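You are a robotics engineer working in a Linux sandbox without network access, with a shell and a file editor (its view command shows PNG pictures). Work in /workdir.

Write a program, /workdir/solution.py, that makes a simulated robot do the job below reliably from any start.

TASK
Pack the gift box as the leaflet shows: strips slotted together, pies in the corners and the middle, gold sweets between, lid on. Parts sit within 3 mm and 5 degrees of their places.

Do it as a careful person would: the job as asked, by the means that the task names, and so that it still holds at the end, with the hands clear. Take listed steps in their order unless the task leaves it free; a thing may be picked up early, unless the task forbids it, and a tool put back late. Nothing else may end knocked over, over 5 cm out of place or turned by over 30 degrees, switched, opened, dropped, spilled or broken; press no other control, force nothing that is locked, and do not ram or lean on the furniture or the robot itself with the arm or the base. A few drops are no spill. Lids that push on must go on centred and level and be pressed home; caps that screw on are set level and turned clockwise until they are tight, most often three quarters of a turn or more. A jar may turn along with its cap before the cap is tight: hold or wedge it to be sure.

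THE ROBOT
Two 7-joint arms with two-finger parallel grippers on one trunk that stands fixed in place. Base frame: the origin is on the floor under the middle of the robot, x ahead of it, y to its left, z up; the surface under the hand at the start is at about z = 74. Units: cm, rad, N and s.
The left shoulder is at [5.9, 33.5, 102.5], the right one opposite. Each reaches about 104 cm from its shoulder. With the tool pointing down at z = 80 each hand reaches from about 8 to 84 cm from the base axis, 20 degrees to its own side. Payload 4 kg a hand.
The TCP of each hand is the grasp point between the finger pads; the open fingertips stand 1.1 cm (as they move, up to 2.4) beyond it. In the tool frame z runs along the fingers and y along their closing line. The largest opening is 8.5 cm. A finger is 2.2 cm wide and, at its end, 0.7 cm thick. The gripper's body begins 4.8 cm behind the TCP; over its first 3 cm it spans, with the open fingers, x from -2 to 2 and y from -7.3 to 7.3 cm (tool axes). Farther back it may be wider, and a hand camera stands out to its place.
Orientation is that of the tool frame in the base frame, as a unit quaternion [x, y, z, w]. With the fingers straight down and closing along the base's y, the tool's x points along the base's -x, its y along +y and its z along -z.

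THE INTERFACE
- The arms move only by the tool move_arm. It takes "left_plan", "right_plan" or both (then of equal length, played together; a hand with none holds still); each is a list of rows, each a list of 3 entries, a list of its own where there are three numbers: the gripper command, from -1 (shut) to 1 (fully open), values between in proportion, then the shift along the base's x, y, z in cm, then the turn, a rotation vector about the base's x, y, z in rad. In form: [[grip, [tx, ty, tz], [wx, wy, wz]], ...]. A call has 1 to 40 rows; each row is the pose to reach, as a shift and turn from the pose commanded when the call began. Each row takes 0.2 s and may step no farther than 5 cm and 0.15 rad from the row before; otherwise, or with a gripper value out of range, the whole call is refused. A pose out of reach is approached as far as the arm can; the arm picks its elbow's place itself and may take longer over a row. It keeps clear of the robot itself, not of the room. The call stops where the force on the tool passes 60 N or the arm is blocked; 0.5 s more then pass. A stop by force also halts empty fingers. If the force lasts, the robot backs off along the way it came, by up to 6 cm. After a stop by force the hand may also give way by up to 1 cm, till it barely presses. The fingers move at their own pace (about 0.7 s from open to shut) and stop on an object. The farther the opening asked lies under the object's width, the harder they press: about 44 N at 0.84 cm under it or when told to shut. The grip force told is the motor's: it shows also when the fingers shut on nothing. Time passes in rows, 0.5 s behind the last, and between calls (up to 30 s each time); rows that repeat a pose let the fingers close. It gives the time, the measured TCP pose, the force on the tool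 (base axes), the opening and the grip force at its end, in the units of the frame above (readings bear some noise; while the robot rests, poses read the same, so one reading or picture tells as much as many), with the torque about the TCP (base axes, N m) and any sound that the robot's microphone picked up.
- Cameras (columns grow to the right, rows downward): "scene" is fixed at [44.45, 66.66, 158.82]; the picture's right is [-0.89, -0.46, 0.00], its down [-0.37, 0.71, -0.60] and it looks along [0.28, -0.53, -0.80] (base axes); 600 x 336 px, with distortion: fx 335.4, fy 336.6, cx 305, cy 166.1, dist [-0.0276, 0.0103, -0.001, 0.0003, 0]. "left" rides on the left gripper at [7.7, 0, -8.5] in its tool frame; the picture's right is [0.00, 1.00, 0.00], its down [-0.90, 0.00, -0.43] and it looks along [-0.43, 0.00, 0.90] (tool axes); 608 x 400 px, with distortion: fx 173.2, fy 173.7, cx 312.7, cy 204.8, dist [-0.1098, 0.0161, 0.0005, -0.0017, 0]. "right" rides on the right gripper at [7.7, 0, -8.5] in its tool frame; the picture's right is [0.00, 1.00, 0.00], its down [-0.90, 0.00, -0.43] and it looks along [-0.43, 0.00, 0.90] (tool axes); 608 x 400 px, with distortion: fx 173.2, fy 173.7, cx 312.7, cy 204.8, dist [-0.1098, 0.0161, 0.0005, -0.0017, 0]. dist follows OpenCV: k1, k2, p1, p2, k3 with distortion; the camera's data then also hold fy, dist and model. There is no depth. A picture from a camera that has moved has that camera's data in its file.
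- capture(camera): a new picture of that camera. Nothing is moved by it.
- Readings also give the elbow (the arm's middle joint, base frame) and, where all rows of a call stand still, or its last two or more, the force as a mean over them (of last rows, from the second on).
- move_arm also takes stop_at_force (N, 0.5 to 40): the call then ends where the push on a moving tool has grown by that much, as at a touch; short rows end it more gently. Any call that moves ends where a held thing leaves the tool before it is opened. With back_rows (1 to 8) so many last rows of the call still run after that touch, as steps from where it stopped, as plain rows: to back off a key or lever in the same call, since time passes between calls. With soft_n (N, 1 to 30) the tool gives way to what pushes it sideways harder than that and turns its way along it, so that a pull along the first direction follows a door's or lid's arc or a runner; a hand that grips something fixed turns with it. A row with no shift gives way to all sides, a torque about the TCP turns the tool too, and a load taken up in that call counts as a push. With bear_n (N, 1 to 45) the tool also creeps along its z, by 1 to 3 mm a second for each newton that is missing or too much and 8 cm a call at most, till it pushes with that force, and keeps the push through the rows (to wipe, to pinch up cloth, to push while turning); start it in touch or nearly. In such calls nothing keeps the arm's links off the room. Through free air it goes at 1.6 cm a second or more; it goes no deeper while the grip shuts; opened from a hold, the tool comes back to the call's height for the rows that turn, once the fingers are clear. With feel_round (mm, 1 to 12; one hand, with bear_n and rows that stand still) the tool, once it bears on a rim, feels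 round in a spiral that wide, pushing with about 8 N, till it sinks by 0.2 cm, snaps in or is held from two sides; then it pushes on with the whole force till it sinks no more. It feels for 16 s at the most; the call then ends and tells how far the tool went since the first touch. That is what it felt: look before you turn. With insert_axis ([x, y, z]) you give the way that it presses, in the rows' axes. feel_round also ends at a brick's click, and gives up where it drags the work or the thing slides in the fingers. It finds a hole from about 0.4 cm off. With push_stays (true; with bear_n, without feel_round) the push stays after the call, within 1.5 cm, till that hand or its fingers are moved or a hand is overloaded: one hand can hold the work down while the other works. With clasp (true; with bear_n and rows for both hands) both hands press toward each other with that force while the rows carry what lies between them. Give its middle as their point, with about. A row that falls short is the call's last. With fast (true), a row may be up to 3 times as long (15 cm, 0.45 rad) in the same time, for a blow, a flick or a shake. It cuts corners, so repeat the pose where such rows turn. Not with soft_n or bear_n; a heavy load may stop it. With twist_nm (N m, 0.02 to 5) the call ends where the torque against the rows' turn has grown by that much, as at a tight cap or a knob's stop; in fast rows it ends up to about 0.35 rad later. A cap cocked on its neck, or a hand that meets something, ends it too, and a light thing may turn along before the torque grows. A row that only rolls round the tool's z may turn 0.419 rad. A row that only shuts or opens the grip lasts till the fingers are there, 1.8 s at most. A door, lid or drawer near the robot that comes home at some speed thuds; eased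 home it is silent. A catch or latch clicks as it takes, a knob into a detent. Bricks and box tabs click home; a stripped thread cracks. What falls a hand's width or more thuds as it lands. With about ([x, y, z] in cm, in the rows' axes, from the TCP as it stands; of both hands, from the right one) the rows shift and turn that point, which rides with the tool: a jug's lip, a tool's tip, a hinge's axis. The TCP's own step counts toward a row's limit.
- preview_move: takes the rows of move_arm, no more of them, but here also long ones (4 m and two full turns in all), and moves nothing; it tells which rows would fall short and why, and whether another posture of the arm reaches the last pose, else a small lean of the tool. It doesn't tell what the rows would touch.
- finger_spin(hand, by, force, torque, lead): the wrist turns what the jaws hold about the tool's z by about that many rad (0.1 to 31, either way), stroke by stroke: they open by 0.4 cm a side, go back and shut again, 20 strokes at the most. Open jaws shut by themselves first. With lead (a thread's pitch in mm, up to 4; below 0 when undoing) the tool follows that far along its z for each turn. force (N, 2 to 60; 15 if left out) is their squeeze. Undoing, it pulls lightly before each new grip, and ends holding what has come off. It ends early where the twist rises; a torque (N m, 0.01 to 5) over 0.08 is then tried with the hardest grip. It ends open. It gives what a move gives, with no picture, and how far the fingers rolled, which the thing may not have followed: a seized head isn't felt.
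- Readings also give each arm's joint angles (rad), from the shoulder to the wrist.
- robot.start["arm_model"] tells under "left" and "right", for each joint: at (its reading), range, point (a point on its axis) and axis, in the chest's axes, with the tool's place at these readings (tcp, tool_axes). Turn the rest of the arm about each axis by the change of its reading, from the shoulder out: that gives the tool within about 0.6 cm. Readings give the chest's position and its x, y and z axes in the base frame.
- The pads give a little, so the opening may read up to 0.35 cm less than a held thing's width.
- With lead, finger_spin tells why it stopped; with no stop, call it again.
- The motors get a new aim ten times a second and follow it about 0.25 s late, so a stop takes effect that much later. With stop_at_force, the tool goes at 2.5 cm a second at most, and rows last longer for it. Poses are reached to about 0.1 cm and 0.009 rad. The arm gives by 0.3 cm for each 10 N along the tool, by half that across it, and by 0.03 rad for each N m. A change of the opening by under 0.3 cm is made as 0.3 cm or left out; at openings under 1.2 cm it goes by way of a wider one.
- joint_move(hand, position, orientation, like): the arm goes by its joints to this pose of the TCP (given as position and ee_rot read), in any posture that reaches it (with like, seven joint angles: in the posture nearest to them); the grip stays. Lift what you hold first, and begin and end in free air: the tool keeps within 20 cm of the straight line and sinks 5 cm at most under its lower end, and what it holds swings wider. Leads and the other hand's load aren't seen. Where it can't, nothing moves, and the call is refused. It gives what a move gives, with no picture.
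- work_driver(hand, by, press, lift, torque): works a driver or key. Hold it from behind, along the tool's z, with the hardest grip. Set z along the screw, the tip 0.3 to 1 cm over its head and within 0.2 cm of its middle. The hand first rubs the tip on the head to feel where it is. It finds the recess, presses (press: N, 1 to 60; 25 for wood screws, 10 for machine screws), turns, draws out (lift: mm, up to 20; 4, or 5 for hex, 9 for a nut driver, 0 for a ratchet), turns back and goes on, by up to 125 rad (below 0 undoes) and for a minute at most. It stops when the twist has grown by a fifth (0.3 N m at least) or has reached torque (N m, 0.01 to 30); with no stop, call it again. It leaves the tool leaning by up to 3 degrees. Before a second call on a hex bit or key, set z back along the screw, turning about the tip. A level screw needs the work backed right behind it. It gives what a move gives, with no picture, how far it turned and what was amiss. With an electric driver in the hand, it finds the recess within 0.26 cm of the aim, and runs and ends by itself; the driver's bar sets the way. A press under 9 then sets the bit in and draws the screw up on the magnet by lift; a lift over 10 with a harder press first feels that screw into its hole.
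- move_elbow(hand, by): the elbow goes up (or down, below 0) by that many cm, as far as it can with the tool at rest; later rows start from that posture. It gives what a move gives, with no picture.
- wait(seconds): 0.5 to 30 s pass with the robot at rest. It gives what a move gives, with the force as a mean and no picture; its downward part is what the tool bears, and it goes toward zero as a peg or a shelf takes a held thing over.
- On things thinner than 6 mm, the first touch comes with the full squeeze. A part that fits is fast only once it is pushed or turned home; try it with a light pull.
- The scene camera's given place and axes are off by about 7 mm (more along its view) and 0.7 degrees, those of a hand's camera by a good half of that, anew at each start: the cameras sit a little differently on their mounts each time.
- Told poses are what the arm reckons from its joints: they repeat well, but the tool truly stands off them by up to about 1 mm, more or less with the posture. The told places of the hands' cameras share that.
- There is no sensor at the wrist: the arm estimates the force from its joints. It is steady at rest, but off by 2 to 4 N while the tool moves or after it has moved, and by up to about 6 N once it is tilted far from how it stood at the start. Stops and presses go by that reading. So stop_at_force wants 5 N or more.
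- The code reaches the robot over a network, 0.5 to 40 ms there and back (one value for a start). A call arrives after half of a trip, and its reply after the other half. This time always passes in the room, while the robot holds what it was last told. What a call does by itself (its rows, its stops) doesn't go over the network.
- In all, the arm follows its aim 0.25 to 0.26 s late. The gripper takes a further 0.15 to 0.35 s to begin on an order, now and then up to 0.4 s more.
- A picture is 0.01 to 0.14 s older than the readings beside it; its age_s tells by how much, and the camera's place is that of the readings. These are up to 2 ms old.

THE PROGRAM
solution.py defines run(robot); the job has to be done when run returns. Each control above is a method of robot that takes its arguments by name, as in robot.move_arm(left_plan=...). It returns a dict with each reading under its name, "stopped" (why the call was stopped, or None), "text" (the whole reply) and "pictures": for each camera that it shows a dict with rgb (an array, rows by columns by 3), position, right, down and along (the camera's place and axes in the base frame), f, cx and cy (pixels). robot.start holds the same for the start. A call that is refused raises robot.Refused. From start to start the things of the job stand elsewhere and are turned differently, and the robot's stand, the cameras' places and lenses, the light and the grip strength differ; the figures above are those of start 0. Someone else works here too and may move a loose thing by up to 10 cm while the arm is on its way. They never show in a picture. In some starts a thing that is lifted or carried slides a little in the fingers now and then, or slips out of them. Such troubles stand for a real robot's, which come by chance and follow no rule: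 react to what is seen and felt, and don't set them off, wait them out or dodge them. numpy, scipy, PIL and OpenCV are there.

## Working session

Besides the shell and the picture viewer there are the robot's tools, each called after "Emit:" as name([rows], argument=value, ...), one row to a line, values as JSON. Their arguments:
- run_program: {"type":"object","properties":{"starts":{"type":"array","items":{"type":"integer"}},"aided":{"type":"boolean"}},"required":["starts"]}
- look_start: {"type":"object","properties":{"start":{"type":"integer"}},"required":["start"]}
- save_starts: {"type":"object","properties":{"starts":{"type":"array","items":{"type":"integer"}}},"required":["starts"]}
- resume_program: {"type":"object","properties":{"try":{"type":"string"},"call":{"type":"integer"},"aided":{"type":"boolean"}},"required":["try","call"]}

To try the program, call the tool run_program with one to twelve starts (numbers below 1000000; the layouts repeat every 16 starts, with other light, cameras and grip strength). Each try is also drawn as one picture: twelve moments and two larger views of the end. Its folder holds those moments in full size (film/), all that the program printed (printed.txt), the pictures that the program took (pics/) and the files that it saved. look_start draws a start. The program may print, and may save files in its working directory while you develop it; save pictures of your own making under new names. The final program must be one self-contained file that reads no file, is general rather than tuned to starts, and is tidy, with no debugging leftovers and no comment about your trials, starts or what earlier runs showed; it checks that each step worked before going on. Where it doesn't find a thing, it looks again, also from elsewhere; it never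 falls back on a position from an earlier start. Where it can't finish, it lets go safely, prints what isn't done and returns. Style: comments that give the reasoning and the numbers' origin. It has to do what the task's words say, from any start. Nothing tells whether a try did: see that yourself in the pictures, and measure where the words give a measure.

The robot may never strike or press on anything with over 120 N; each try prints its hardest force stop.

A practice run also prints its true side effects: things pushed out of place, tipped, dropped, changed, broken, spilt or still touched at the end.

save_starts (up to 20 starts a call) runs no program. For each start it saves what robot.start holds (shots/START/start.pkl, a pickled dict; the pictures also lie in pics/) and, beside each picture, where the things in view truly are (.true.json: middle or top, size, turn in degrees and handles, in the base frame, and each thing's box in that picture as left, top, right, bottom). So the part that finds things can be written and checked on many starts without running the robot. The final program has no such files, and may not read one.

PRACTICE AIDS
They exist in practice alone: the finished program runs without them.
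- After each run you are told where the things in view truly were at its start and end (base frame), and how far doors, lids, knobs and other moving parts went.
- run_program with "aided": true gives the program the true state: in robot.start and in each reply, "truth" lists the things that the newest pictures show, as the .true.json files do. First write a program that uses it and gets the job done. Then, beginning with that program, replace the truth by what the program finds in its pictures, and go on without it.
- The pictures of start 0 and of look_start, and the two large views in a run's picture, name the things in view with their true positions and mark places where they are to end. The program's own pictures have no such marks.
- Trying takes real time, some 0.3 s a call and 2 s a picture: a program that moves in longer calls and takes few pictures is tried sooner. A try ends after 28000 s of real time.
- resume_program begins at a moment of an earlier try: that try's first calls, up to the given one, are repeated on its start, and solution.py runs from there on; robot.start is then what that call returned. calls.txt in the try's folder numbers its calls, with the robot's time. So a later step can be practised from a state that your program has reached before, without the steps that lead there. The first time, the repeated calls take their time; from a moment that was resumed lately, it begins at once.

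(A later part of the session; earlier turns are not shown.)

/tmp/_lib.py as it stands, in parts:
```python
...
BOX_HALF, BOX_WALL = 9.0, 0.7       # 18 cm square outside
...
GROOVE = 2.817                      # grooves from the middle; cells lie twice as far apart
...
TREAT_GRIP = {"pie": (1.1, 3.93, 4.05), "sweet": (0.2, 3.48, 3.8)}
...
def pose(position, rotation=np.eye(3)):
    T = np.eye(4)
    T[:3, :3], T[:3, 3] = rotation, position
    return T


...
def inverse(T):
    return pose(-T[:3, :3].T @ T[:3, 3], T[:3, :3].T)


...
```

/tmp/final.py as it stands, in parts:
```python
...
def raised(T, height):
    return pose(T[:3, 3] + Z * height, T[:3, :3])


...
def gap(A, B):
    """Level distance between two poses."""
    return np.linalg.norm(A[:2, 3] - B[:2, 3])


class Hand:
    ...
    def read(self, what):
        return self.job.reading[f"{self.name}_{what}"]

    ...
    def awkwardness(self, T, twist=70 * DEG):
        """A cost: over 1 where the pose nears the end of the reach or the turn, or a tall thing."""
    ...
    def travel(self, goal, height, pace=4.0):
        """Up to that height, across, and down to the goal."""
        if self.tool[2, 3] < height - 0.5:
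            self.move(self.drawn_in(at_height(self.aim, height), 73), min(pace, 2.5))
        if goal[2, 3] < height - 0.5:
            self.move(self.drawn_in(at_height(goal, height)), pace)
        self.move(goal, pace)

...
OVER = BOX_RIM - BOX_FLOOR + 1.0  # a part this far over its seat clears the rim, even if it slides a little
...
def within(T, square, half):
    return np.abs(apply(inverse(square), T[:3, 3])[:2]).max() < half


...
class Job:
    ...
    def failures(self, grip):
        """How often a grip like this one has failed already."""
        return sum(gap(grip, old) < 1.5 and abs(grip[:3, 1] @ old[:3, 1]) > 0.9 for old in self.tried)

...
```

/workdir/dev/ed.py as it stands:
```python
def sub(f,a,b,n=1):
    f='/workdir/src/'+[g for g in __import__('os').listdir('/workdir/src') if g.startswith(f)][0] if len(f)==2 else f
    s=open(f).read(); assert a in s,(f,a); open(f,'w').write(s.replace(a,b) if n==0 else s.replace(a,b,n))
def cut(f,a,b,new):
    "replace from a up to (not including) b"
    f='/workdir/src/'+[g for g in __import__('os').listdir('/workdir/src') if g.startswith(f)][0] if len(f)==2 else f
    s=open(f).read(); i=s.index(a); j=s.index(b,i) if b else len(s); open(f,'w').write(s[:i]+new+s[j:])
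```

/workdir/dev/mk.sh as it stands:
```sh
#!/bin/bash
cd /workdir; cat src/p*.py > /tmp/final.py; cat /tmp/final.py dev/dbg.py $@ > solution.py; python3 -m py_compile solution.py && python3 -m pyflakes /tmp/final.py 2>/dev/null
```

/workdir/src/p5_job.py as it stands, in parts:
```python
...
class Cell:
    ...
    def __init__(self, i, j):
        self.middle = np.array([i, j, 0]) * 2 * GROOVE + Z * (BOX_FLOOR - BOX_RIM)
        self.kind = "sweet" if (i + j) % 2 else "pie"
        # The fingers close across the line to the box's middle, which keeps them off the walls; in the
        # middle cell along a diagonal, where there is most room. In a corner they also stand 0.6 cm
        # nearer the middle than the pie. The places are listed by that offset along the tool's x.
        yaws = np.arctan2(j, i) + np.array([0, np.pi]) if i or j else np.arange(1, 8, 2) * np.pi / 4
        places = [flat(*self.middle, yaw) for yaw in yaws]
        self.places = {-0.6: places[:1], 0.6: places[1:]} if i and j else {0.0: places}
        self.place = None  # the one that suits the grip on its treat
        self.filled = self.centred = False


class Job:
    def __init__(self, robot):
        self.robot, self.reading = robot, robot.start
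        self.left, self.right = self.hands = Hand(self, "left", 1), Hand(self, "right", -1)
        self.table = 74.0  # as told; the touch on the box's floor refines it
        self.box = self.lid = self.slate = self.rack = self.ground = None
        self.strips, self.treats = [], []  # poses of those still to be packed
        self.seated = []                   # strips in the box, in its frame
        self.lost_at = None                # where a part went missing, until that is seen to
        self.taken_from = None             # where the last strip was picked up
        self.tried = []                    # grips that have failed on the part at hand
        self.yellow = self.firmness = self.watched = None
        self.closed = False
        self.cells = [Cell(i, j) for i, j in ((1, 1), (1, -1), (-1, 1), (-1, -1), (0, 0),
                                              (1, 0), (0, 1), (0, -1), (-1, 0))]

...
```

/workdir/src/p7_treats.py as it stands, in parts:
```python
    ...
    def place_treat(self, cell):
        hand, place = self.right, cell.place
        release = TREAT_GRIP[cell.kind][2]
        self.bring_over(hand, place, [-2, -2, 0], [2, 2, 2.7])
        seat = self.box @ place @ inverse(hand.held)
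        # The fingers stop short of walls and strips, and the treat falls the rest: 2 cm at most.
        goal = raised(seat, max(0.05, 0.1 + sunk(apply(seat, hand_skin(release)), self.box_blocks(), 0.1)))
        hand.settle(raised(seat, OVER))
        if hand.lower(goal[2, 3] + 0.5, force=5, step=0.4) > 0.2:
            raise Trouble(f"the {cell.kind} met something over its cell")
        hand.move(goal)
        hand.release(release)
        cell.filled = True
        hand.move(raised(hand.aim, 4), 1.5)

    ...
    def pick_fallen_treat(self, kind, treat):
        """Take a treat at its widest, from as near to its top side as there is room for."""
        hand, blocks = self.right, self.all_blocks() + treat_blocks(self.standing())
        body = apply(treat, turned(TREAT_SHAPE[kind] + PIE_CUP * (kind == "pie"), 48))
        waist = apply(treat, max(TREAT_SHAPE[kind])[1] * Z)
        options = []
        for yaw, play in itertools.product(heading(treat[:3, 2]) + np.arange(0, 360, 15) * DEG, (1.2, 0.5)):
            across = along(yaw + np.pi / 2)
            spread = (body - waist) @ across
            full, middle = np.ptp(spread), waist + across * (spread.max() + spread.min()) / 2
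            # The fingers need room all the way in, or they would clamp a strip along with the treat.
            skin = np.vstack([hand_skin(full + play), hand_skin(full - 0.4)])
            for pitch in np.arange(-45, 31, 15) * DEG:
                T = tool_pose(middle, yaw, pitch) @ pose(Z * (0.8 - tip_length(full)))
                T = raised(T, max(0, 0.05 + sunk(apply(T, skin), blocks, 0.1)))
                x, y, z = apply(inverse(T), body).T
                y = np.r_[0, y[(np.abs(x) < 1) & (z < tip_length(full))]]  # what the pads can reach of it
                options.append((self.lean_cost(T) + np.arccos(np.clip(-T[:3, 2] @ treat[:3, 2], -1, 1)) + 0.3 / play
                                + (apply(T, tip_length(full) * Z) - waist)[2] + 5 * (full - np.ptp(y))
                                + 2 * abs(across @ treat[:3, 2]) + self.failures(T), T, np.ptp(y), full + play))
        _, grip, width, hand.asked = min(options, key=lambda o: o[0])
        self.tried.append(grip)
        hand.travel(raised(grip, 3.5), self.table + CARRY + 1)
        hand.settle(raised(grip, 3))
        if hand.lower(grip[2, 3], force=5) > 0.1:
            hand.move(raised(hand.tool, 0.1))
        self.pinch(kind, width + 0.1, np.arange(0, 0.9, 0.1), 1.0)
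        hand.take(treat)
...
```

```bash
cd /workdir && cat > /tmp/e.py <<'EOF'
exec(open('dev/ed.py').read())
sub('p5','''        self.place = None  # the one that suits the grip on its treat
''','''        self.place = None  # the one that suits the grip on its treat
        # A pie in a sweet's cell would leave the fingers no room to get it out. So pies are carried
        # over their own cells only: along a diagonal, from one of these shifts off their place.
        self.entries = [2 * GROOVE * np.array([2 * a - i, 2 * b - j, 0])
                        for a, b in itertools.product((1, -1), repeat=2) if a * j == b * i]
''')
sub('p5','''((1, 1), (1, -1), (-1, 1), (-1, -1), (0, 0),
                                              (1, 0), (0, 1), (0, -1), (-1, 0))]''','''((1, 1), (-1, 1), (0, 0), (1, -1), (-1, -1),
                                              (0, -1), (-1, 0), (1, 0), (0, 1))]''')
sub('p7','''        release = TREAT_GRIP[cell.kind][2]
''','''        release = TREAT_GRIP[cell.kind][2]
        entries = [raised(self.box @ pose(shift) @ place @ inverse(hand.held), OVER) for shift in cell.entries]
        for entry in sorted(entries, key=lambda T: gap(T, hand.tool))[:1]:
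            if hand.awkwardness(entry) < 1 and not within(hand.tool, self.box, BOX_HALF):
                hand.travel(entry, entry[2, 3], 3)
''')
sub('p7','''        options = []
        for yaw, play in''','''        # On its side in a cell, a pie leaves the fingers room only at its top and its foot.
        by_ends = kind == "pie" and within(treat, self.box, BOX_HALF) and abs(treat[2, 2]) < 0.5
        options = []
        for yaw, play in''')
sub('p7','''+ 2 * abs(across @ treat[:3, 2]) + self.failures(T), T''','''+ 2 * abs(by_ends - abs(across @ treat[:3, 2])) + self.failures(T), T''')
EOF
python3 /tmp/e.py; cat src/p1*.py src/p2*.py
```

```text
# ---- Geometry: a pose is a 4 x 4 matrix --------------------------------------------
def pose(position, rotation=np.eye(3)):
    T = np.eye(4)
    T[:3, :3], T[:3, 3] = rotation, position
    return T


def turn(vector):
    return Rotation.from_rotvec(vector).as_matrix()


def flat(x, y, z, yaw=0.0):
    return pose([x, y, z], turn(Z * yaw))


def nudge(T, step):
    """T shifted and turned by a 6-vector that is given in its own axes."""
    return T @ pose(step[:3], turn(step[3:]))


def apply(T, points):
    return np.asarray(points, float) @ T[:3, :3].T + T[:3, 3]


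def inverse(T):
    return pose(-T[:3, :3].T @ T[:3, 3], T[:3, :3].T)


def heading(vector):
    return np.arctan2(vector[1], vector[0])


def wrap(angle, period=2 * np.pi):
    return (angle + period / 2) % period - period / 2


def unit(v):
    return v / np.maximum(np.linalg.norm(v, axis=-1, keepdims=True), 1e-9)


def along(angle):
    return np.array([np.cos(angle), np.sin(angle), 0.0])


def tip_length(opening):
    """How far the fingertips stand beyond the TCP: they swing on links 5.7 cm long.
    Gives 1.08 open, 2.26 at 4 cm and 2.41 shut, as touching the table does."""
    return np.sqrt(5.715 ** 2 - (opening / 2 - 0.54) ** 2) - 3.27


def block(low, high, T=np.eye(4)):
    """A cuboid as (pose of its middle, half sizes)."""
    low, high = np.array(low, float), np.array(high, float)
    return T @ pose((low + high) / 2), np.abs(high - low) / 2


def hand_blocks(tool, opening, own):
    """Cuboids that cover a gripper, to tell what it hides from a camera."""
    y, tip = opening / 2, tip_length(opening)
    blocks = [block([-3.8, -4.4, -15], [3.8, 4.4, -6.4], tool)]
    for side in (1, -1):
        swing = np.arctan2(-side * (y - 0.54), tip + 3.27)
        link = tool @ pose([0, side * 1.27, -7.8], turn(X * swing))
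        blocks += [block([-1.25, side * (y - 0.02), tip - 3.9], [1.25, side * (y + 0.9), tip], tool),
                   block([-1.5, side * (y + 0.1), tip - 5.3], [1.5, side * (y + 1.6), tip - 1], tool),
                   block([-1.4, side * (y + 0.5), -9], [1.4, side * (y + 3.4), tip - 4], tool),
                   block([-1.2, side * 2.0, -9.5], [1.2, side * 7.5, tip - 6.5], tool),
                   block([-2.0, -0.7, 0], [2.0, 0.7, 6.4], link)]
    if not own:  # wrist and camera
        blocks += [block([-6, -6, -38], [6, 6, -13], tool), block([3, -3, -14], [11, 3, -7.5], tool)]
    return blocks


def hand_skin(opening):
    """Points on those sides of a hand that could meet something below it, in the tool frame. A finger
    is 2.2 by 0.7 cm for its last 0.5 cm; above that a link, 1.5 cm wide, makes it 1.35 thick.
    Then come the gripper's body, the wrist and the camera."""
    fingers = [[x * half, side * (opening / 2 + y * thick), tip_length(opening) - back]
               for back, half, thick in ((0, 1.1, 0.7), (0.55, 0.75, 1.35), (2.2, 1.1, 1.5), (4.0, 1.4, 3.0), (7.0, 2.0, 4.5))
               for x in np.linspace(-1, 1, 10) for y in np.linspace(0, 1, 6) for side in (1, -1)]
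    body = [[x, y, z] for x, z in ((-3.8, -6.4), (3.8, -6.4), (-3.8, -9), (-4.7, -12), (7, -7.5), (9, -7.5), (11, -7.5))
            for y in np.linspace(-3.5, 3.5, 15)]
    return np.array(fingers + body)


def sunk(points, blocks, margin):
    """How far the points would have to rise to be above all those level cuboids."""
    depths = [half[2] - q[(np.abs(q[:, :2]) < half[:2] + margin).all(1), 2]
              for q, half in ((apply(inverse(T), points), half) for T, half in blocks)]
    return np.concatenate(depths + [[-9]]).max()


def hidden(eye, points, blocks):
    """Which points lie behind one of the cuboids, seen from eye."""
    out = np.zeros(len(points), bool)
    for T, half in blocks:
        start = (eye - T[:3, 3]) @ T[:3, :3]
        way = (points - eye) @ T[:3, :3]
        way[np.abs(way) < 1e-9] = 1e-9
        a, b = (-half - start) / way, (half - start) / way
        enter, leave = np.minimum(a, b).max(1), np.maximum(a, b).min(1)
        out |= (enter < leave) & (enter < 1) & (leave > 0)
    return out


class Picture:
    """One picture with its camera. mount is the camera's error of place and axes; it is
    shared with the hand, so that calibration improves older pictures too."""

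    def __init__(self, data, mount, blocks):
        self.rgb = np.asarray(data["rgb"], np.float32)
        u, _, vt = np.linalg.svd(np.array([data["right"], data["down"], data["along"]], float).T)
        self.told = pose(data["position"], u @ vt)
        self.focal = np.array([data["f"], data.get("fy", data["f"])], float)
        self.centre = np.array([data["cx"], data["cy"]], float)
        self.dist = np.array(data.get("dist", np.zeros(5)), float)
        self.mount, self.blocks = mount, blocks

    @property
    def eye(self):
        return self.told[:3, 3] + self.told[:3, :3] @ self.mount[:3]

    def project(self, points, mount=None):
        T = nudge(self.told, self.mount if mount is None else mount)
        q = (points - T[:3, 3]) @ T[:3, :3]
        x, y = (q[..., :2] / np.maximum(q[..., 2:], 0.05)).T
        k1, k2, p1, p2, k3 = self.dist
        r2 = x * x + y * y
        gain = 1 + r2 * (k1 + r2 * (k2 + r2 * k3))
        bent = [x * gain + 2 * p1 * x * y + p2 * (r2 + 2 * x * x),
                y * gain + p1 * (r2 + 2 * y * y) + 2 * p2 * x * y]
        return np.stack(bent).T * self.focal + self.centre

    def sees(self, points, others=()):
        uv = self.project(points)
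        ahead = unit(points - self.eye) @ self.told[:3, 2] > 0.3
        seen = ahead & (uv > 4).all(1) & (uv < np.array(self.rgb.shape[1::-1]) - 5).all(1)
        seen[seen] = ~hidden(self.eye, points[seen], self.blocks + list(others))
        return seen

    def sample(self, uv):
        uv = np.clip(uv, -9, 9999).astype(np.float32)
        return cv2.remap(self.rgb, uv[..., 0], uv[..., 1], cv2.INTER_CUBIC, borderMode=cv2.BORDER_REPLICATE)


# ---- Measuring: fit a known outline to the edges in the pictures -------------------
# Mixes of red, green and blue in which each material is brighter than all around it.
# A last 1 evens out the shading first, which is strong on foil.
BRIGHT, RED, GREY = [0.2, 0.6, 0.2, 0], [0.4, -1, 0.25, 0], [-0.8, 0, 0.6, 0]
CRUST, GOLD = [0.3, 0.5, -0.8, 0], [0.3, 0.5, -0.8, 1]
UPRIGHT, SLIDING = (1, 1, 0, 0, 0, 1), (1, 1, 0, 0, 0, 0)  # freedoms of things on a known level
FREE = (1, 1, 1, 1, 1, 1)


def edge(start, end, outward, colour, step=0.4):
    """Rows of (point, tangent, outward direction, colour mix) along a straight edge."""
    start, end = np.array(start, float), np.array(end, float)
    n = max(3, int(np.linalg.norm(end - start) / step))
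    points = start + (np.arange(n)[:, None] + 0.5) / n * (end - start)
    return np.hstack([points, np.tile(np.r_[unit(end - start), outward, colour], (n, 1))])


def four_times(edges):
    """The edges of one side of a square thing, repeated on all four."""
    return [np.hstack([e[:, :9] @ np.kron(np.eye(3), turn(Z * k * np.pi / 2).T), e[:, 9:]])
            for k in range(4) for e in edges]


def box_outline(eye):
    """Outer and inner edges of the rim, origin in its middle; the grooves are left out."""
    inner = BOX_HALF - BOX_WALL
    spans = [(-8, -GROOVE - 0.7), (-GROOVE + 0.7, GROOVE - 0.7), (GROOVE + 0.7, 8)]
    return four_times([edge([BOX_HALF, -8.5, 0], [BOX_HALF, 8.5, 0], X, BRIGHT),
                       np.vstack([edge([inner, a, 0], [inner, b, 0], -X, BRIGHT) for a, b in spans])])


def lid_outline(eye):
    """Edges of the top face and of the ribbon, origin in the middle of that face."""
    edges = []
    for s in (1, -1):
        edges += [edge([BOX_HALF, s * 1.6, 0], [BOX_HALF, s * 8.6, 0], X, BRIGHT),
                  edge([2.4, s * RIBBON_HALF, 0], [8.6, s * RIBBON_HALF, 0], s * Y, RED)]
    return four_times(edges)


def slate_outline(eye):
    return four_times([edge([SLATE_HALF, -9.5, 0], [SLATE_HALF, 9.5, 0], X, GREY)])


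def strip_outline(eye):
    """Silhouette of a strip, origin in its middle: edges with just one face towards the eye."""
    half, edges = STRIP / 2, []
    for i, j, k in ((0, 1, 2), (1, 2, 0), (2, 0, 1)):
        for a, b in itertools.product((1, -1), repeat=2):
            if (a * eye[j] > half[j]) != (b * eye[k] > half[k]):
                out, run = a * np.eye(3)[j] + b * np.eye(3)[k], np.eye(3)[i] * half[i] * (0.95, 0.4, 0.6)[i]
                edges.append(edge(out * half - run, out * half + run, out, RED, (0.4, 0.02, 0.2)[i]))
    return edges


def turned(profile, count):
    """Points on a turned body with that profile of (radius, height), origin under it."""
    return np.array([r * along(a) + h * Z for r, h in profile for a in np.arange(count) * 2 * np.pi / count])


def round_outline(profile, colour):
    """Silhouette of a turned body."""
    angles, skin = np.arange(0, 360, 6) * DEG, turned(profile, 120)

    def outline(eye):
        ray = unit(skin.mean(0) - eye)
        u = unit(np.cross(ray, X if abs(ray[0]) < 0.9 else Y))
        out = np.array([np.cos(a) * u + np.sin(a) * np.cross(ray, u) for a in angles])
        seen = (skin - eye) / ((skin - eye) @ ray)[:, None]
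        points = skin[(seen @ out.T).argmax(0)]
        return np.split(np.hstack([points, np.cross(out, ray), out, np.tile(colour, (len(out), 1))]), 4)
    return outline


TREAT_OUTLINE = {"pie": round_outline(TREAT_SHAPE["pie"], CRUST), "sweet": round_outline(TREAT_SHAPE["sweet"], GOLD)}


def find_edges(picture, rows, T, reach):
    """For each outline point, the best colour step within reach (cm) across the edge.
    Returns its pixel, the edge's normal in the picture, and whether there is a step at all."""
    points = apply(T, rows[:, :3])
    uv = picture.project(points)
    tangent = unit(picture.project(apply(T, rows[:, :3] + 0.01 * rows[:, 3:6])) - uv)
    normal = tangent[:, ::-1] * [1, -1]
    outward = picture.project(apply(T, rows[:, :3] + 0.01 * rows[:, 6:9])) - uv
    normal *= np.sign((normal * outward).sum(1) + 1e-12)[:, None]
    span = np.maximum(reach * picture.focal[0] / np.linalg.norm(points - picture.eye, axis=1), 1.5)
    offsets = np.arange(-np.ceil(span.max()) - 2, np.ceil(span.max()) + 2.1, 0.5)
    across = uv[:, None] + offsets[:, None] * normal[:, None]
    colours = sum(picture.sample(across + s * tangent[:, None]) for s in (-0.7, 0, 0.7)) / 3
    level = colours.max(2) + 80
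    profile = (colours * rows[:, None, 9:12]).sum(2) * (level.mean(1, keepdims=True) / level) ** rows[:, 12:]
    step, offsets = profile[:, :-4] - profile[:, 4:], offsets[2:-2]
    before, here, after, offsets = step[:, :-2], step[:, 1:-1], step[:, 2:], offsets[1:-1]
    peak = (here >= before) & (here > after) & (np.abs(offsets) <= span[:, None])
    best = np.arange(len(rows)), (peak * here * (1 - 0.5 * (offsets / span[:, None]) ** 2)).argmax(1)
    bend = np.minimum(before[best] - 2 * here[best] + after[best], -1e-6)
    offset = offsets[best[1]] + np.clip(0.25 * (before[best] - after[best]) / bend, -0.5, 0.5)
    # Less than 4 grey levels or 5 % of the brightness is grain, not an edge.
    real = peak[best] & (here[best] > np.maximum(4, 0.05 * colours.max(2).max(1)))
    return uv + offset[:, None] * normal, normal, real


class Fit:
    """Pose T of an outline that best matches the pictures, found from a nearby guess.

    freedom: how far the guess may be off in its own axes (cm, and tenths of a radian);
    reach: how far the edges may lie from it; mount: a camera mount to calibrate alongside.
    share tells how much of the visible outline was found, shares the same edge by edge."""

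    def __init__(self, outline, guess, pictures, freedom=UPRIGHT, reach=0.8, blocks=(), mount=None):
        # The told mounts are off by some 4 mm and 0.4 degrees.
        # The seventh unknown is how many pixels the blur moves all edges outwards.
        sigma = np.r_[np.multiply(freedom, [1, 1, 1, 0.1, 0.1, 0.1]), 0.2, [0.4] * 3, [0.007] * 3]
        free = np.flatnonzero(sigma[:7 if mount is None else 13])
        x = np.r_[np.zeros(7), np.zeros(6) if mount is None else mount]
        self.T, self.share, self.count, self.shares = guess, 0.0, 0, np.zeros(1)

        def misses(x):
            T = nudge(guess, x[:6])
            return x[6] + np.concatenate([
                ((p.project(apply(T, local), x[7:] if p.mount is mount else None) - uv) * normal).sum(1)
                for p, local, uv, normal, _, _ in seen])

        for scale in (1, 0.6, 0.35, 0.2, 0.2):
            seen = []
            for p in pictures:
                edges = outline(apply(inverse(self.T), p.eye))
                rows, ids = np.vstack(edges), np.repeat(np.arange(len(edges)), [len(e) for e in edges])
                ok = p.sees(apply(self.T, rows[:, :3]), blocks)
                if ok.sum() > 3:
                    seen.append((p, rows[ok, :3], *find_edges(p, rows[ok], self.T, reach * scale), ids[ok]))
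            if not seen:
                return
            real, ids = (np.concatenate([s[k] for s in seen]) for k in (4, 5))
            for _ in range(4):  # Gauss-Newton; points that miss by pixels count for little
                r = misses(x)
                J = np.array([(misses(x + 1e-5 * np.eye(13)[k]) - r) / 1e-5 for k in free]).T
                width = max(0.5, 1.5 * np.median(np.abs(r[real]))) if real.any() else 1
                w = real / (1 + (r / width) ** 2)
                self.stiffness = J.T @ (w[:, None] * J) + np.diag(sigma[free] ** -2)
                x[free] -= np.linalg.solve(self.stiffness, J.T @ (w * r) + x[free] / sigma[free] ** 2)
            self.T, self.step = nudge(guess, x[:6]), x[:7].copy()
            if mount is not None:
                mount[:] = x[7:]
        self.residual = misses(x)
        good = real & (np.abs(self.residual) < 0.9)
        self.count, self.share = int(good.sum()), good.mean()
        total = np.bincount(ids, minlength=len(edges))
        self.shares = np.where(total > 5, np.bincount(ids, good, len(edges)) / np.maximum(total, 1), np.nan)
        self.seen, self.good = seen, good


def trusted(fits, count=110, share=0.72):
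    """The best fit if most of its outline was there; chance fits reach about half."""
    good = [f for f in fits if f.count >= count and f.share > share]
    return good[0] if good else None
```

```bash
cd /workdir && cat src/p3*.py; cat dev/res.py
```

```text
# ---- Finding: search top-down maps of the pictures ---------------------------------
class Map:
    """A picture redrawn as seen from straight above, true for things at height z."""

    def __init__(self, picture, centre, half, z, cell=0.25, yaw=0.0, blocks=()):
        self.frame, self.cell, self.eye = flat(centre[0], centre[1], z, yaw), cell, picture.eye
        axis = np.arange(-half, half + 1e-6, cell)
        local = np.stack(np.meshgrid(axis, axis, [0.0], indexing="ij"), -1).reshape(-1, 3)
        points, shape = apply(self.frame, local), (len(axis), len(axis))
        self.points = points.reshape(*shape, 3)
        self.valid = picture.sees(points, blocks).reshape(shape)
        self.rgb = np.maximum(picture.sample(picture.project(points).reshape(*shape, 2)), 0)
        # Logarithms, so that exposure drops out of contrasts and of colours.
        r, g, b = np.log(self.rgb + 6).transpose(2, 0, 1)
        self.bright, self.red, self.yellow = g, r - 2 * g + b, g - b

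    def over_usual(self, channel):
        """A channel less its median, which takes out the camera's colour cast."""
        return (channel - np.median(channel[self.valid])) * self.valid if self.valid.any() else channel * 0

    def golden(self, table_yellow):
        """1 on crust and foil, 0 on all else."""
        return np.clip((self.yellow - table_yellow - 0.1) / 0.15, 0, 1) * self.valid

    def paper(self, table_yellow):
        """1 on a pie's lit cup, -1 on other colours, 0 in doubt. It is 0.08 less yellow than table and box."""
        yellow, red = (cv2.GaussianBlur(c, (0, 0), 0.12 / self.cell) for c in (self.yellow, self.over_usual(self.red)))
        match = np.clip(np.minimum(3 - np.abs(yellow - table_yellow + 0.085) / 0.015, 3 - red / 0.03), -1, 1)
        return np.minimum(match, np.clip(self.over_usual(self.bright) / 0.3, 0, 1)) * self.valid

    def without(self, blocks):
        """The map less all that shows those cuboids, in front of its plane or behind it."""
        beyond = 3 * self.points.reshape(-1, 3) - 2 * self.eye
        self.valid &= ~hidden(self.eye, beyond, blocks).reshape(self.valid.shape)
        return self

    def search(self, feature, pattern, size, yaws, count, apart):
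        """Poses at which pattern(u, v), a set of weights, correlates best with the feature."""
        axis = np.arange(-int(size / self.cell), int(size / self.cell) + 1) * self.cell
        x, y = np.meshgrid(axis, axis, indexing="ij")
        best, best_yaw = np.full(feature.shape, -np.inf), np.zeros(feature.shape)
        for yaw in yaws:
            k = pattern(np.abs(x * np.cos(yaw) + y * np.sin(yaw)), np.abs(y * np.cos(yaw) - x * np.sin(yaw)))
            score = cv2.filter2D(feature.astype(np.float32), -1, (k / k[k > 0].sum()).astype(np.float32),
                                 borderType=cv2.BORDER_CONSTANT)
            best_yaw[score > best] = yaw
            best = np.maximum(best, score)
        found = []
        for _ in range(count):
            at = np.unravel_index(best.argmax(), best.shape)
            if best[at] < 0.15:
                break
            found.append(flat(*self.points[at], best_yaw[at]))
            best[np.linalg.norm(self.points - self.points[at], axis=2) < apart] = -np.inf
        return found


def balanced(inside, outside):
    return inside / inside.sum() - outside / outside.sum()


def find_box(picture, centre, half, table):
    """Fits of the box, best first. Its rim is a thin bright line round a square."""
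    m = Map(picture, centre, half, table + BOX_RIM, 0.3)
    ridge = cv2.morphologyEx(m.bright, cv2.MORPH_TOPHAT, np.ones((7, 7), np.uint8))
    guesses = m.search(np.clip(ridge / 0.2, 0, 1) * m.valid,
                       lambda u, v: balanced(abs(np.maximum(u, v) - 8.65) < 0.45, abs(np.maximum(u, v) - 10.2) < 0.6),
                       15.5, np.arange(0, 90, 3) * DEG, 5, 3)
    fits = [Fit(box_outline, g, [picture], [1, 1, 1, 0, 0, 1], 0.8) for g in guesses]
    return sorted(fits, key=lambda f: -f.count)


def find_lid(picture, centre, half, z):
    """Fits of the lid, best first. Its ribbon is a red cross between plain quarters."""
    m = Map(picture, centre, half, z, 0.3)
    guesses = m.search(np.clip(m.over_usual(m.red) / 0.4, 0, 1),
                       lambda u, v: balanced((np.minimum(u, v) < 0.9) & (np.maximum(u, v) < 9),
                                             (np.minimum(u, v) > 1.5) & (np.maximum(u, v) < 9)),
                       13, np.arange(0, 90, 4) * DEG, 4, 6)
    fits = [Fit(lid_outline, g, [picture], [1, 1, 1, 0, 0, 1], 1.0) for g in guesses]
    return sorted(fits, key=lambda f: -f.count)


def find_slate(picture, centre, half, z):
    """Fits of the slate board, best first: a square without the table's yellow."""
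    m = Map(picture, centre, half, z, 0.4)
    guesses = m.search(np.clip(-m.over_usual(m.yellow) / 0.2, 0, 1) * (m.over_usual(m.bright) < 0),
                       lambda u, v: balanced(abs(np.maximum(u, v) - 10.3) < 1, abs(np.maximum(u, v) - 12.8) < 1),
                       20, np.arange(0, 90, 3) * DEG, 2, 6)
    fits = [Fit(slate_outline, g, [picture], [1, 1, 0.3, 0, 0, 1], 1.0) for g in guesses]
    return sorted(fits, key=lambda f: -f.count)


def find_strips(picture, centre, half, z):
    """Fits of the upright strips whose middles are at height z: long thin red bars."""
    m = Map(picture, centre, half, z + 0.6, 0.25)
    guesses = m.search(np.clip(m.over_usual(m.red) / 0.25, 0, 1),
                       lambda u, v: balanced((u < 8.5) & (v < 0.4),
                                             (u < 8.5) & (abs(v - 1.8) < 0.4) | (abs(u - 10.3) < 1.2) & (v < 0.7)),
                       12, np.arange(0, 180, 2.5) * DEG, 14, 2.5)
    fits = [Fit(strip_outline, nudge(g, -0.6 * np.eye(6)[2]), [picture], reach=0.8) for g in guesses]
    found = []
    for fit in sorted(fits, key=lambda f: -f.count):
        offsets = [np.abs(apply(inverse(f.T), fit.T[:3, 3])) for f in found]
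        if fit.count > 40 and fit.share > 0.6 and all(u > 15 or v > 1.5 for u, v, _ in offsets):
            found.append(fit)
    return found


def notch_depth(picture, T):
    """How much darker a strip's top edge is where slots would be: about 0 with the slots down."""
    depths = []
    for side in (1, -1):
        u = np.arange(1.2, 4.4, 0.1)
        points = apply(T, np.c_[side * u, 0 * u, 0 * u + STRIP[2] / 2])
        if picture.sees(points).all():
            red = picture.sample(picture.project(points)[None])[0, :, 0]
            depths.append(1 - red[8:-8].min() / min(red[:8].mean(), red[-8:].mean()))
    return np.mean(depths) if depths else 0.0


def find_fallen_strip(pictures, centre, half, table, guesses, red_things, blocks):
    """The fit of a strip that lies in any pose, its z towards the slots, or None. A red bar in a
    picture spans a plane with the eye, and two such planes meet in the strip's axis."""
    bars = []
    for p in pictures:
        m = Map(p, centre, half, table + 2.2, 0.3, blocks=red_things)
        bars += [(p.eye, T[:3, 3] - p.eye, unit(np.cross(T[:3, 3] - p.eye, T[:3, 0]))) for T in m.search(
            np.clip(m.over_usual(m.red) / 0.3, 0, 1),
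            lambda u, v: balanced((u < 8.5) * np.maximum(1.3 - v, 0), (u < 11) & (v < 2.7) & ((u > 9) | (v > 1.9))),
            12, np.arange(0, 180, 2) * DEG, 2, 2.5)]
    for (eye, ray, normal), (other_eye, _, other) in itertools.combinations(bars, 2):
        if np.linalg.norm(np.cross(normal, other)) > 0.25:
            middle, axis = eye + ray * ((other_eye - eye) @ other) / (ray @ other), unit(np.cross(normal, other))
            if -1.5 < middle[2] - table < 7 and abs(axis[2]) < 0.7:
                level = flat(*middle, heading(axis)) @ pose(np.zeros(3), turn(-Y * np.arcsin(axis[2])))
                guesses = guesses + [level @ pose(np.zeros(3), turn(X * k * np.pi / 4)) for k in range(4)]
    fits = sorted((Fit(strip_outline, T, pictures, (2, 1, 1, 4, 1, 1), 1.0, blocks) for T in guesses), key=lambda f: -f.count)
    fits = [f for f in fits if all(np.linalg.norm((f.T - T)[:3, 3]) > 0.7 for T, _ in red_things)]
    fits = [Fit(strip_outline, f.T, pictures, (2, 1, 1, 4, 1, 1), 1.0, blocks) for f in fits[:4]]
    fit = trusted(sorted(fits, key=lambda f: -f.count), 110, 0.55)
    if fit and slot_contrast(pictures, fit.T, 1) < slot_contrast(pictures, fit.T, -1):
        fit.T = fit.T @ pose(np.zeros(3), turn(X * np.pi))
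    return fit


def slot_contrast(pictures, T, side):
    """How much a strip's face changes colour where its slots would be if they were on that side."""
    total = 0.0
    for p, x in itertools.product(pictures, (GROOVE, -GROOVE)):
        points = apply(T, [[x + d, 0, side * 0.6] for d in np.arange(-0.8, 0.81, 0.1)])
        if p.sees(points).all():
            colours = np.log(np.maximum(p.sample(p.project(points)[None])[0], 0) + 10)
            facing = abs(unit(p.eye - points[8]) @ T[:3, 1])
            total += facing * np.minimum(*(np.linalg.norm(colours - colours[k], axis=1) for k in (0, -1))).max()
    return total


def treat_kind(picture, foot, table_yellow):
    """What stands at that point, by its colour, or None. In logarithms, crust is some 0.4
    yellower than the table and foil more than 0.8."""
    m = Map(picture, foot, 1.0, foot[2] + 1.9, 0.2)
    if m.valid.mean() < 0.4:
        return None
    excess = np.percentile(m.yellow[m.valid], 60) - table_yellow
    return "sweet" if excess > 0.72 else "pie" if excess > 0.15 else None


def treat_at(picture, point, table_yellow):
    """Whether a treat's top is at that point. It then fills over 0.85 of the view there, and under
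    0.5 if it lies 3 cm lower."""
    m = Map(picture, point, 1.3, point[2], 0.1)
    return m.golden(table_yellow).sum() > 0.6 * m.valid.sum()


def find_treats(picture, centre, half, z, table_yellow):
    """(kind, fit) of the pies and sweets that stand at height z: yellow discs."""
    m = Map(picture, centre, half, z + 1.6, 0.2)
    guesses = m.search(m.golden(table_yellow),
                       lambda u, v: balanced(np.hypot(u, v) < 1.6, abs(np.hypot(u, v) - 2.9) < 0.4),
                       3.4, [0], 14, 3)
    found = []
    for guess in guesses:
        foot = flat(*guess[:2, 3], z)
        kind = treat_kind(picture, foot[:3, 3], table_yellow)
        fit = kind and trusted([Fit(TREAT_OUTLINE[kind], foot, [picture], SLIDING, 0.7)], 25, 0.6)
        if fit:
            found.append((kind, fit))
    return found


def treat_blocks(treats):
    return [block([-2.05, -2.05, 0], [2.05, 2.05, 2.7], T) for _, T in treats]


def find_strays(pictures, centre, half, table, table_yellow, known, allowed):
    """The three points, best first, where the pictures agree most on a spot of crust, foil or paper
    outside the known cuboids. Each point's best picture is left out, as glare shows in just one."""
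    points, scores = [], []
    for z in (1.5, 2.5, 3.5, 4.5):
        maps, blobs = [Map(p, centre, half, table + z, 0.3).without(known) for p in pictures], []
        for m in maps:
            treat = np.maximum(m.golden(table_yellow) ** 3, 0.7 * m.paper(table_yellow))
            blobs.append(np.maximum(cv2.GaussianBlur(treat, (0, 0), 3) - 1.5 * cv2.GaussianBlur(treat, (0, 0), 12), 0))
        views = np.maximum(np.sum([m.valid for m in maps], 0) - 1, 3)
        points.append(maps[0].points)
        scores.append((np.sum(blobs, 0) - np.max(blobs, 0)) / views * allowed(maps[0].points))
    points, scores = np.reshape(points, (-1, 3)), np.ravel(scores)
    for _ in range(3):
        if scores.max() > 0.05:
            point = points[scores.argmax()]
            find_strays.info = scores.max()  # DEV
            scores[np.linalg.norm((points - point)[:, :2], axis=1) < 3.5] = 0
            yield point


def fit_fallen_treat(pictures, point, table_yellow, others, blocks, floor):
    """(kind, pose) of the treat that lies near that point in any way, or None: the pose in which its
    parts best cover their colours. One that stands upright is put exactly at the height floor(pose)."""
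    maps = [Map(p, point, 6, point[2], 0.08, blocks=blocks + treat_blocks(others)) for p in pictures]
    foil = [m.golden(table_yellow + 0.5)[m.valid & (np.linalg.norm(m.points - point, axis=2) < 1.2)] for m in maps]
    kind = "sweet" if np.concatenate(foil + [[0]]).mean() > 0.4 else "pie"
    maps = [m.without(treat_blocks([t for t in others if kind in (t[0], "pie")])) for m in maps]
    weights = [np.dstack([2 * m.golden(table_yellow + 0.3 * (kind == "sweet")) - m.valid,
                          0.6 * m.paper(table_yellow)]).astype(np.float32) for m in maps]
    middle = pose(-1.4 * Z)
    parts = [(apply(middle, turned(TREAT_SHAPE[kind], 24)), (1, 0))]
    parts += [(apply(middle, turned(PIE_CUP, 24)), (0, 1))] * (kind == "pie")

    def painted(T, m):
        mask = np.zeros((*m.valid.shape, 2), np.float32)
        for skin, paint in parts[::-1] if (m.eye - T[:3, 3]) @ T[:3, 2] > 0 else parts:  # the nearer one last
            rays = apply(T, skin) - m.eye
            cells = (m.eye + rays / rays[:, 2:] * (point - m.eye)[2] - m.points[0, 0]) / m.cell
            cv2.fillConvexPoly(mask, cv2.convexHull((16 * cells[:, 1::-1]).astype(np.int32)), paint, shift=4)
        return mask

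    def score(T):
        """Square cm a picture that are covered rightly, less those covered wrongly."""
        if np.linalg.norm(T[:3, 3] - point) > 3:
            return -99
        return np.mean([np.vdot(painted(T, m), weight) * m.cell ** 2 for m, weight in zip(maps, weights)])

    def climb(T, sizes, freedoms=5):
        best = score(T)
        for size in sizes:
            for _ in range(8):
                steps = [nudge(T, s * size * e) for e in np.diag([1, 1, 1, 0.7, 0.7, 0])[:freedoms] for s in (1, -1)]
                value, step = max(((score(S), S) for S in steps), key=lambda o: o[0])
                if value <= best:
                    break
                best, T = value, step
        return best, T

    upright = climb(pose(point), (0.8, 0.3, 0.1, 0.04), 3)
    start = upright[1][:3, 3] if upright[0] > 4 else point
    starts = [pose(start, turn(along(a * DEG) * tilt * DEG)) for tilt in (35, 90, 145) for a in range(0, 360, 45)]
    rough = sorted((climb(T, (0.5, 0.25)) for T in starts), key=lambda o: -o[0])
    toppled = max((climb(T, (0.12, 0.05)) for _, T in rough[:4]), key=lambda o: o[0])
    fit_fallen_treat.info = (upright[0], toppled[0], np.degrees(np.arccos(toppled[1][2, 2])), (upright[1] @ middle)[2, 3])  # DEV
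    # A sweet hides its flat foot, but on any other side its middle lies 0.6 cm higher.
    T = upright[1] @ middle
    if abs(T[2, 3] - floor(T)) < 0.3 and upright[0] > 0.9 * toppled[0] and (kind == "sweet" or toppled[1][2, 2] > 0.985):
        return kind, flat(*T[:2, 3], floor(T))
    # Glare can pass for paper, but however a pie lies, the rim of its crust shows from some side.
    crust = np.concatenate([weight[..., 0][m.valid & (painted(toppled[1], m)[..., 0] > 0)] for m, weight in zip(maps, weights)])
    fit_fallen_treat.info += (crust.mean(),)  # DEV
    return (kind, toppled[1] @ middle) if toppled[0] > 2.2 and crust.size and crust.mean() > -0.7 else None


class Ground:
    """The room round the job on a 0.5 cm grid: top is the table, tall is leaflet or wall."""

    def __init__(self, pictures, table, box, lid, slate):
        maps = [Map(p, (65, 0), 65, table, 0.5) for p in pictures]
        self.points = maps[0].points[..., :2]
        # Box, lid and the pies' cups are pale too, but not tall.
        known = self.covered(box, BOX_HALF + 2) | self.covered(lid, BOX_HALF + 2) | self.covered(slate, SLATE_HALF + 1)
        bare, white, self.yellow = [], [], []
        for m in maps:
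            # The table is what most of the room in front of the robot shows.
            front = m.valid & ~known & (np.abs(self.points - [55, 10]) < [22, 35]).all(2)
            bright, red, yellow = (cv2.blur(c, (3, 3)) - np.median(c[front]) for c in (m.bright, m.red, m.yellow))
            self.yellow.append(np.median(m.yellow[front]))
            # The leaflet is 0.25 to 0.65 brighter than the table and 0.04 to 0.19 less yellow.
            pale = (bright > 0) & (yellow < np.minimum(0.12 * bright - 0.075, -0.03))
            pale = self.tidy(pale & m.valid & ~known, cv2.MORPH_OPEN, 2)
            white.append(self.tidy(pale | ~m.valid, cv2.MORPH_CLOSE, 29))  # closed over the leaflet's print
            plain = m.valid & (np.abs(red) < 0.1) & (np.abs(yellow) < 0.11) & (bright > -0.6)
            bare.append(self.tidy(plain, cv2.MORPH_OPEN, 9) & ~white[-1])
        # Glare and parallax move with the camera, so one view of bare table is proof enough.
        bare = np.any(bare, 0)
        self.tall = self.patches(self.tidy((np.sum(white, 0) > 1) & ~bare & ~known
                                           & (self.points[..., 0] > 45), cv2.MORPH_OPEN, 17), 0.2)
        hull = cv2.convexHull(cv2.findNonZero(self.patches(bare | known, 1).astype(np.uint8)))
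        self.top = (cv2.fillConvexPoly(np.zeros(bare.shape, np.uint8), hull, 1) > 0) & ~self.tall
        self.right_edge = self.points[self.top & (np.abs(self.points[..., 0] - 48) < 1)][:, 1].min()

    @staticmethod
    def tidy(mask, how, size):
        return cv2.morphologyEx(mask.astype(np.uint8), how, np.ones((size, size), np.uint8)) > 0

    @staticmethod
    def patches(mask, share):
        """Those patches of a mask that have at least that share of the largest one's area."""
        labels = cv2.connectedComponents(mask.astype(np.uint8))[1]
        areas = np.bincount(labels[mask], minlength=1)
        return mask & (areas[labels] >= share * areas.max())

    def covered(self, T, half):
        """The cells under a rectangle with that pose and those half sizes."""
        return (np.abs((self.points - T[:2, 3]) @ T[:2, :2]) < half).all(2)

    def on_table(self, points):
        """Which points are over the table and at least 2 cm from its edges."""
        cells = np.clip(np.round((points[..., :2] - self.points[0, 0]) / 0.5).astype(int), 0, len(self.top) - 1)
        return self.tidy(self.top, cv2.MORPH_ERODE, 9)[cells[..., 0], cells[..., 1]]

    def headroom(self, point):
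        """Distance from a point to the foot of the nearest tall thing."""
        return np.linalg.norm(self.points[self.tall] - point[:2], axis=1).min(initial=99)
# usage: res.py runs/... : outcome of runs; montage of the last look into the box and the lid -> /tmp/m.png
exec(open('/workdir/dev/rp.py').read())
ims=[]
for run in sys.argv[1:]:
    run=run.rstrip('/'); rec=pickle.load(open(f'{run}/rec.pkl','rb')); log=open(f'{run}/log.txt').read().split('\n')
    S=shots(run[5:]); s=run[5:]+': '
    ks=[int(l.split('#')[1]) for l in log if l.startswith('>> take_stock')]
    if ks:
        p=S[min(k for k in S if k>ks[-1])]; B=Fit(box_outline,p.st['box'],[p],reach=.35).T
        tb=[t for t in p.truth if 'wooden' in t['name']]
        if tb:
            T=flat(*tb[0]['centre'],heading(B[:3,0])); off=[]
            for t in p.truth:
                q=apply(inverse(T),t['centre']) if 'centre' in t else None
                if any(w in t['name'] for w in('pie','sweet')): off.append((np.hypot(*(q[:2]-np.round(q[:2]/5.634)*5.634)),t['tilt']))
            s+='true off max %.2f tilt %d n%d; '%(*np.max(off,0),len(off))
        F=[Fit(TREAT_OUTLINE['sweet' if (i+j)%2 else 'pie'],B@pose([i*5.634,j*5.634,-3.7]),[p],SLIDING,.9) for i in(-1,0,1) for j in(-1,0,1)]
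        s+='seen off max %.2f share min %.2f; '%(max(np.hypot(*f.step[:2]) for f in F),min(f.share for f in F))
        im=Map(p,B[:3,3],11,B[2,3]-1.5,.1,heading(B[:3,0])).rgb[::-1,::-1].copy(); cv2.putText(im,run[9:],(5,14),0,.5,(0,0,255)); 
        q=S[max(S)]; ims.append(np.vstack([im,Map(q,B[:3,3],11,B[2,3]+.4,.1,heading(B[:3,0])).rgb[::-1,::-1]]))
    s+='elbow y %.0f; '%min(o['right_elbow'][1] for n,k,o in rec[3:] if 'right_elbow' in o)
    s+='pie peaks %s; '%[round(o['right_grasp_force']) for n,k,o in rec if 'right_plan' in k and 3.5<(k['right_plan'][-1][0]+1)*4.25<3.9 and o['right_grasp_force']>6]
    s+='lid '+' '.join(l.split('step')[1].split('TRUE')[0].strip() for l in log if 'FIT see_lid' in l)[-60:]
    print(s)
if ims: tiles(ims,min(len(ims),6),scale=1)
```

```bash
cd /workdir && dev/mk.sh && wc -l solution.py && ls runs | tail -3 && du -sh runs && df -h /workdir | tail -1
```

```text
(no output)
```

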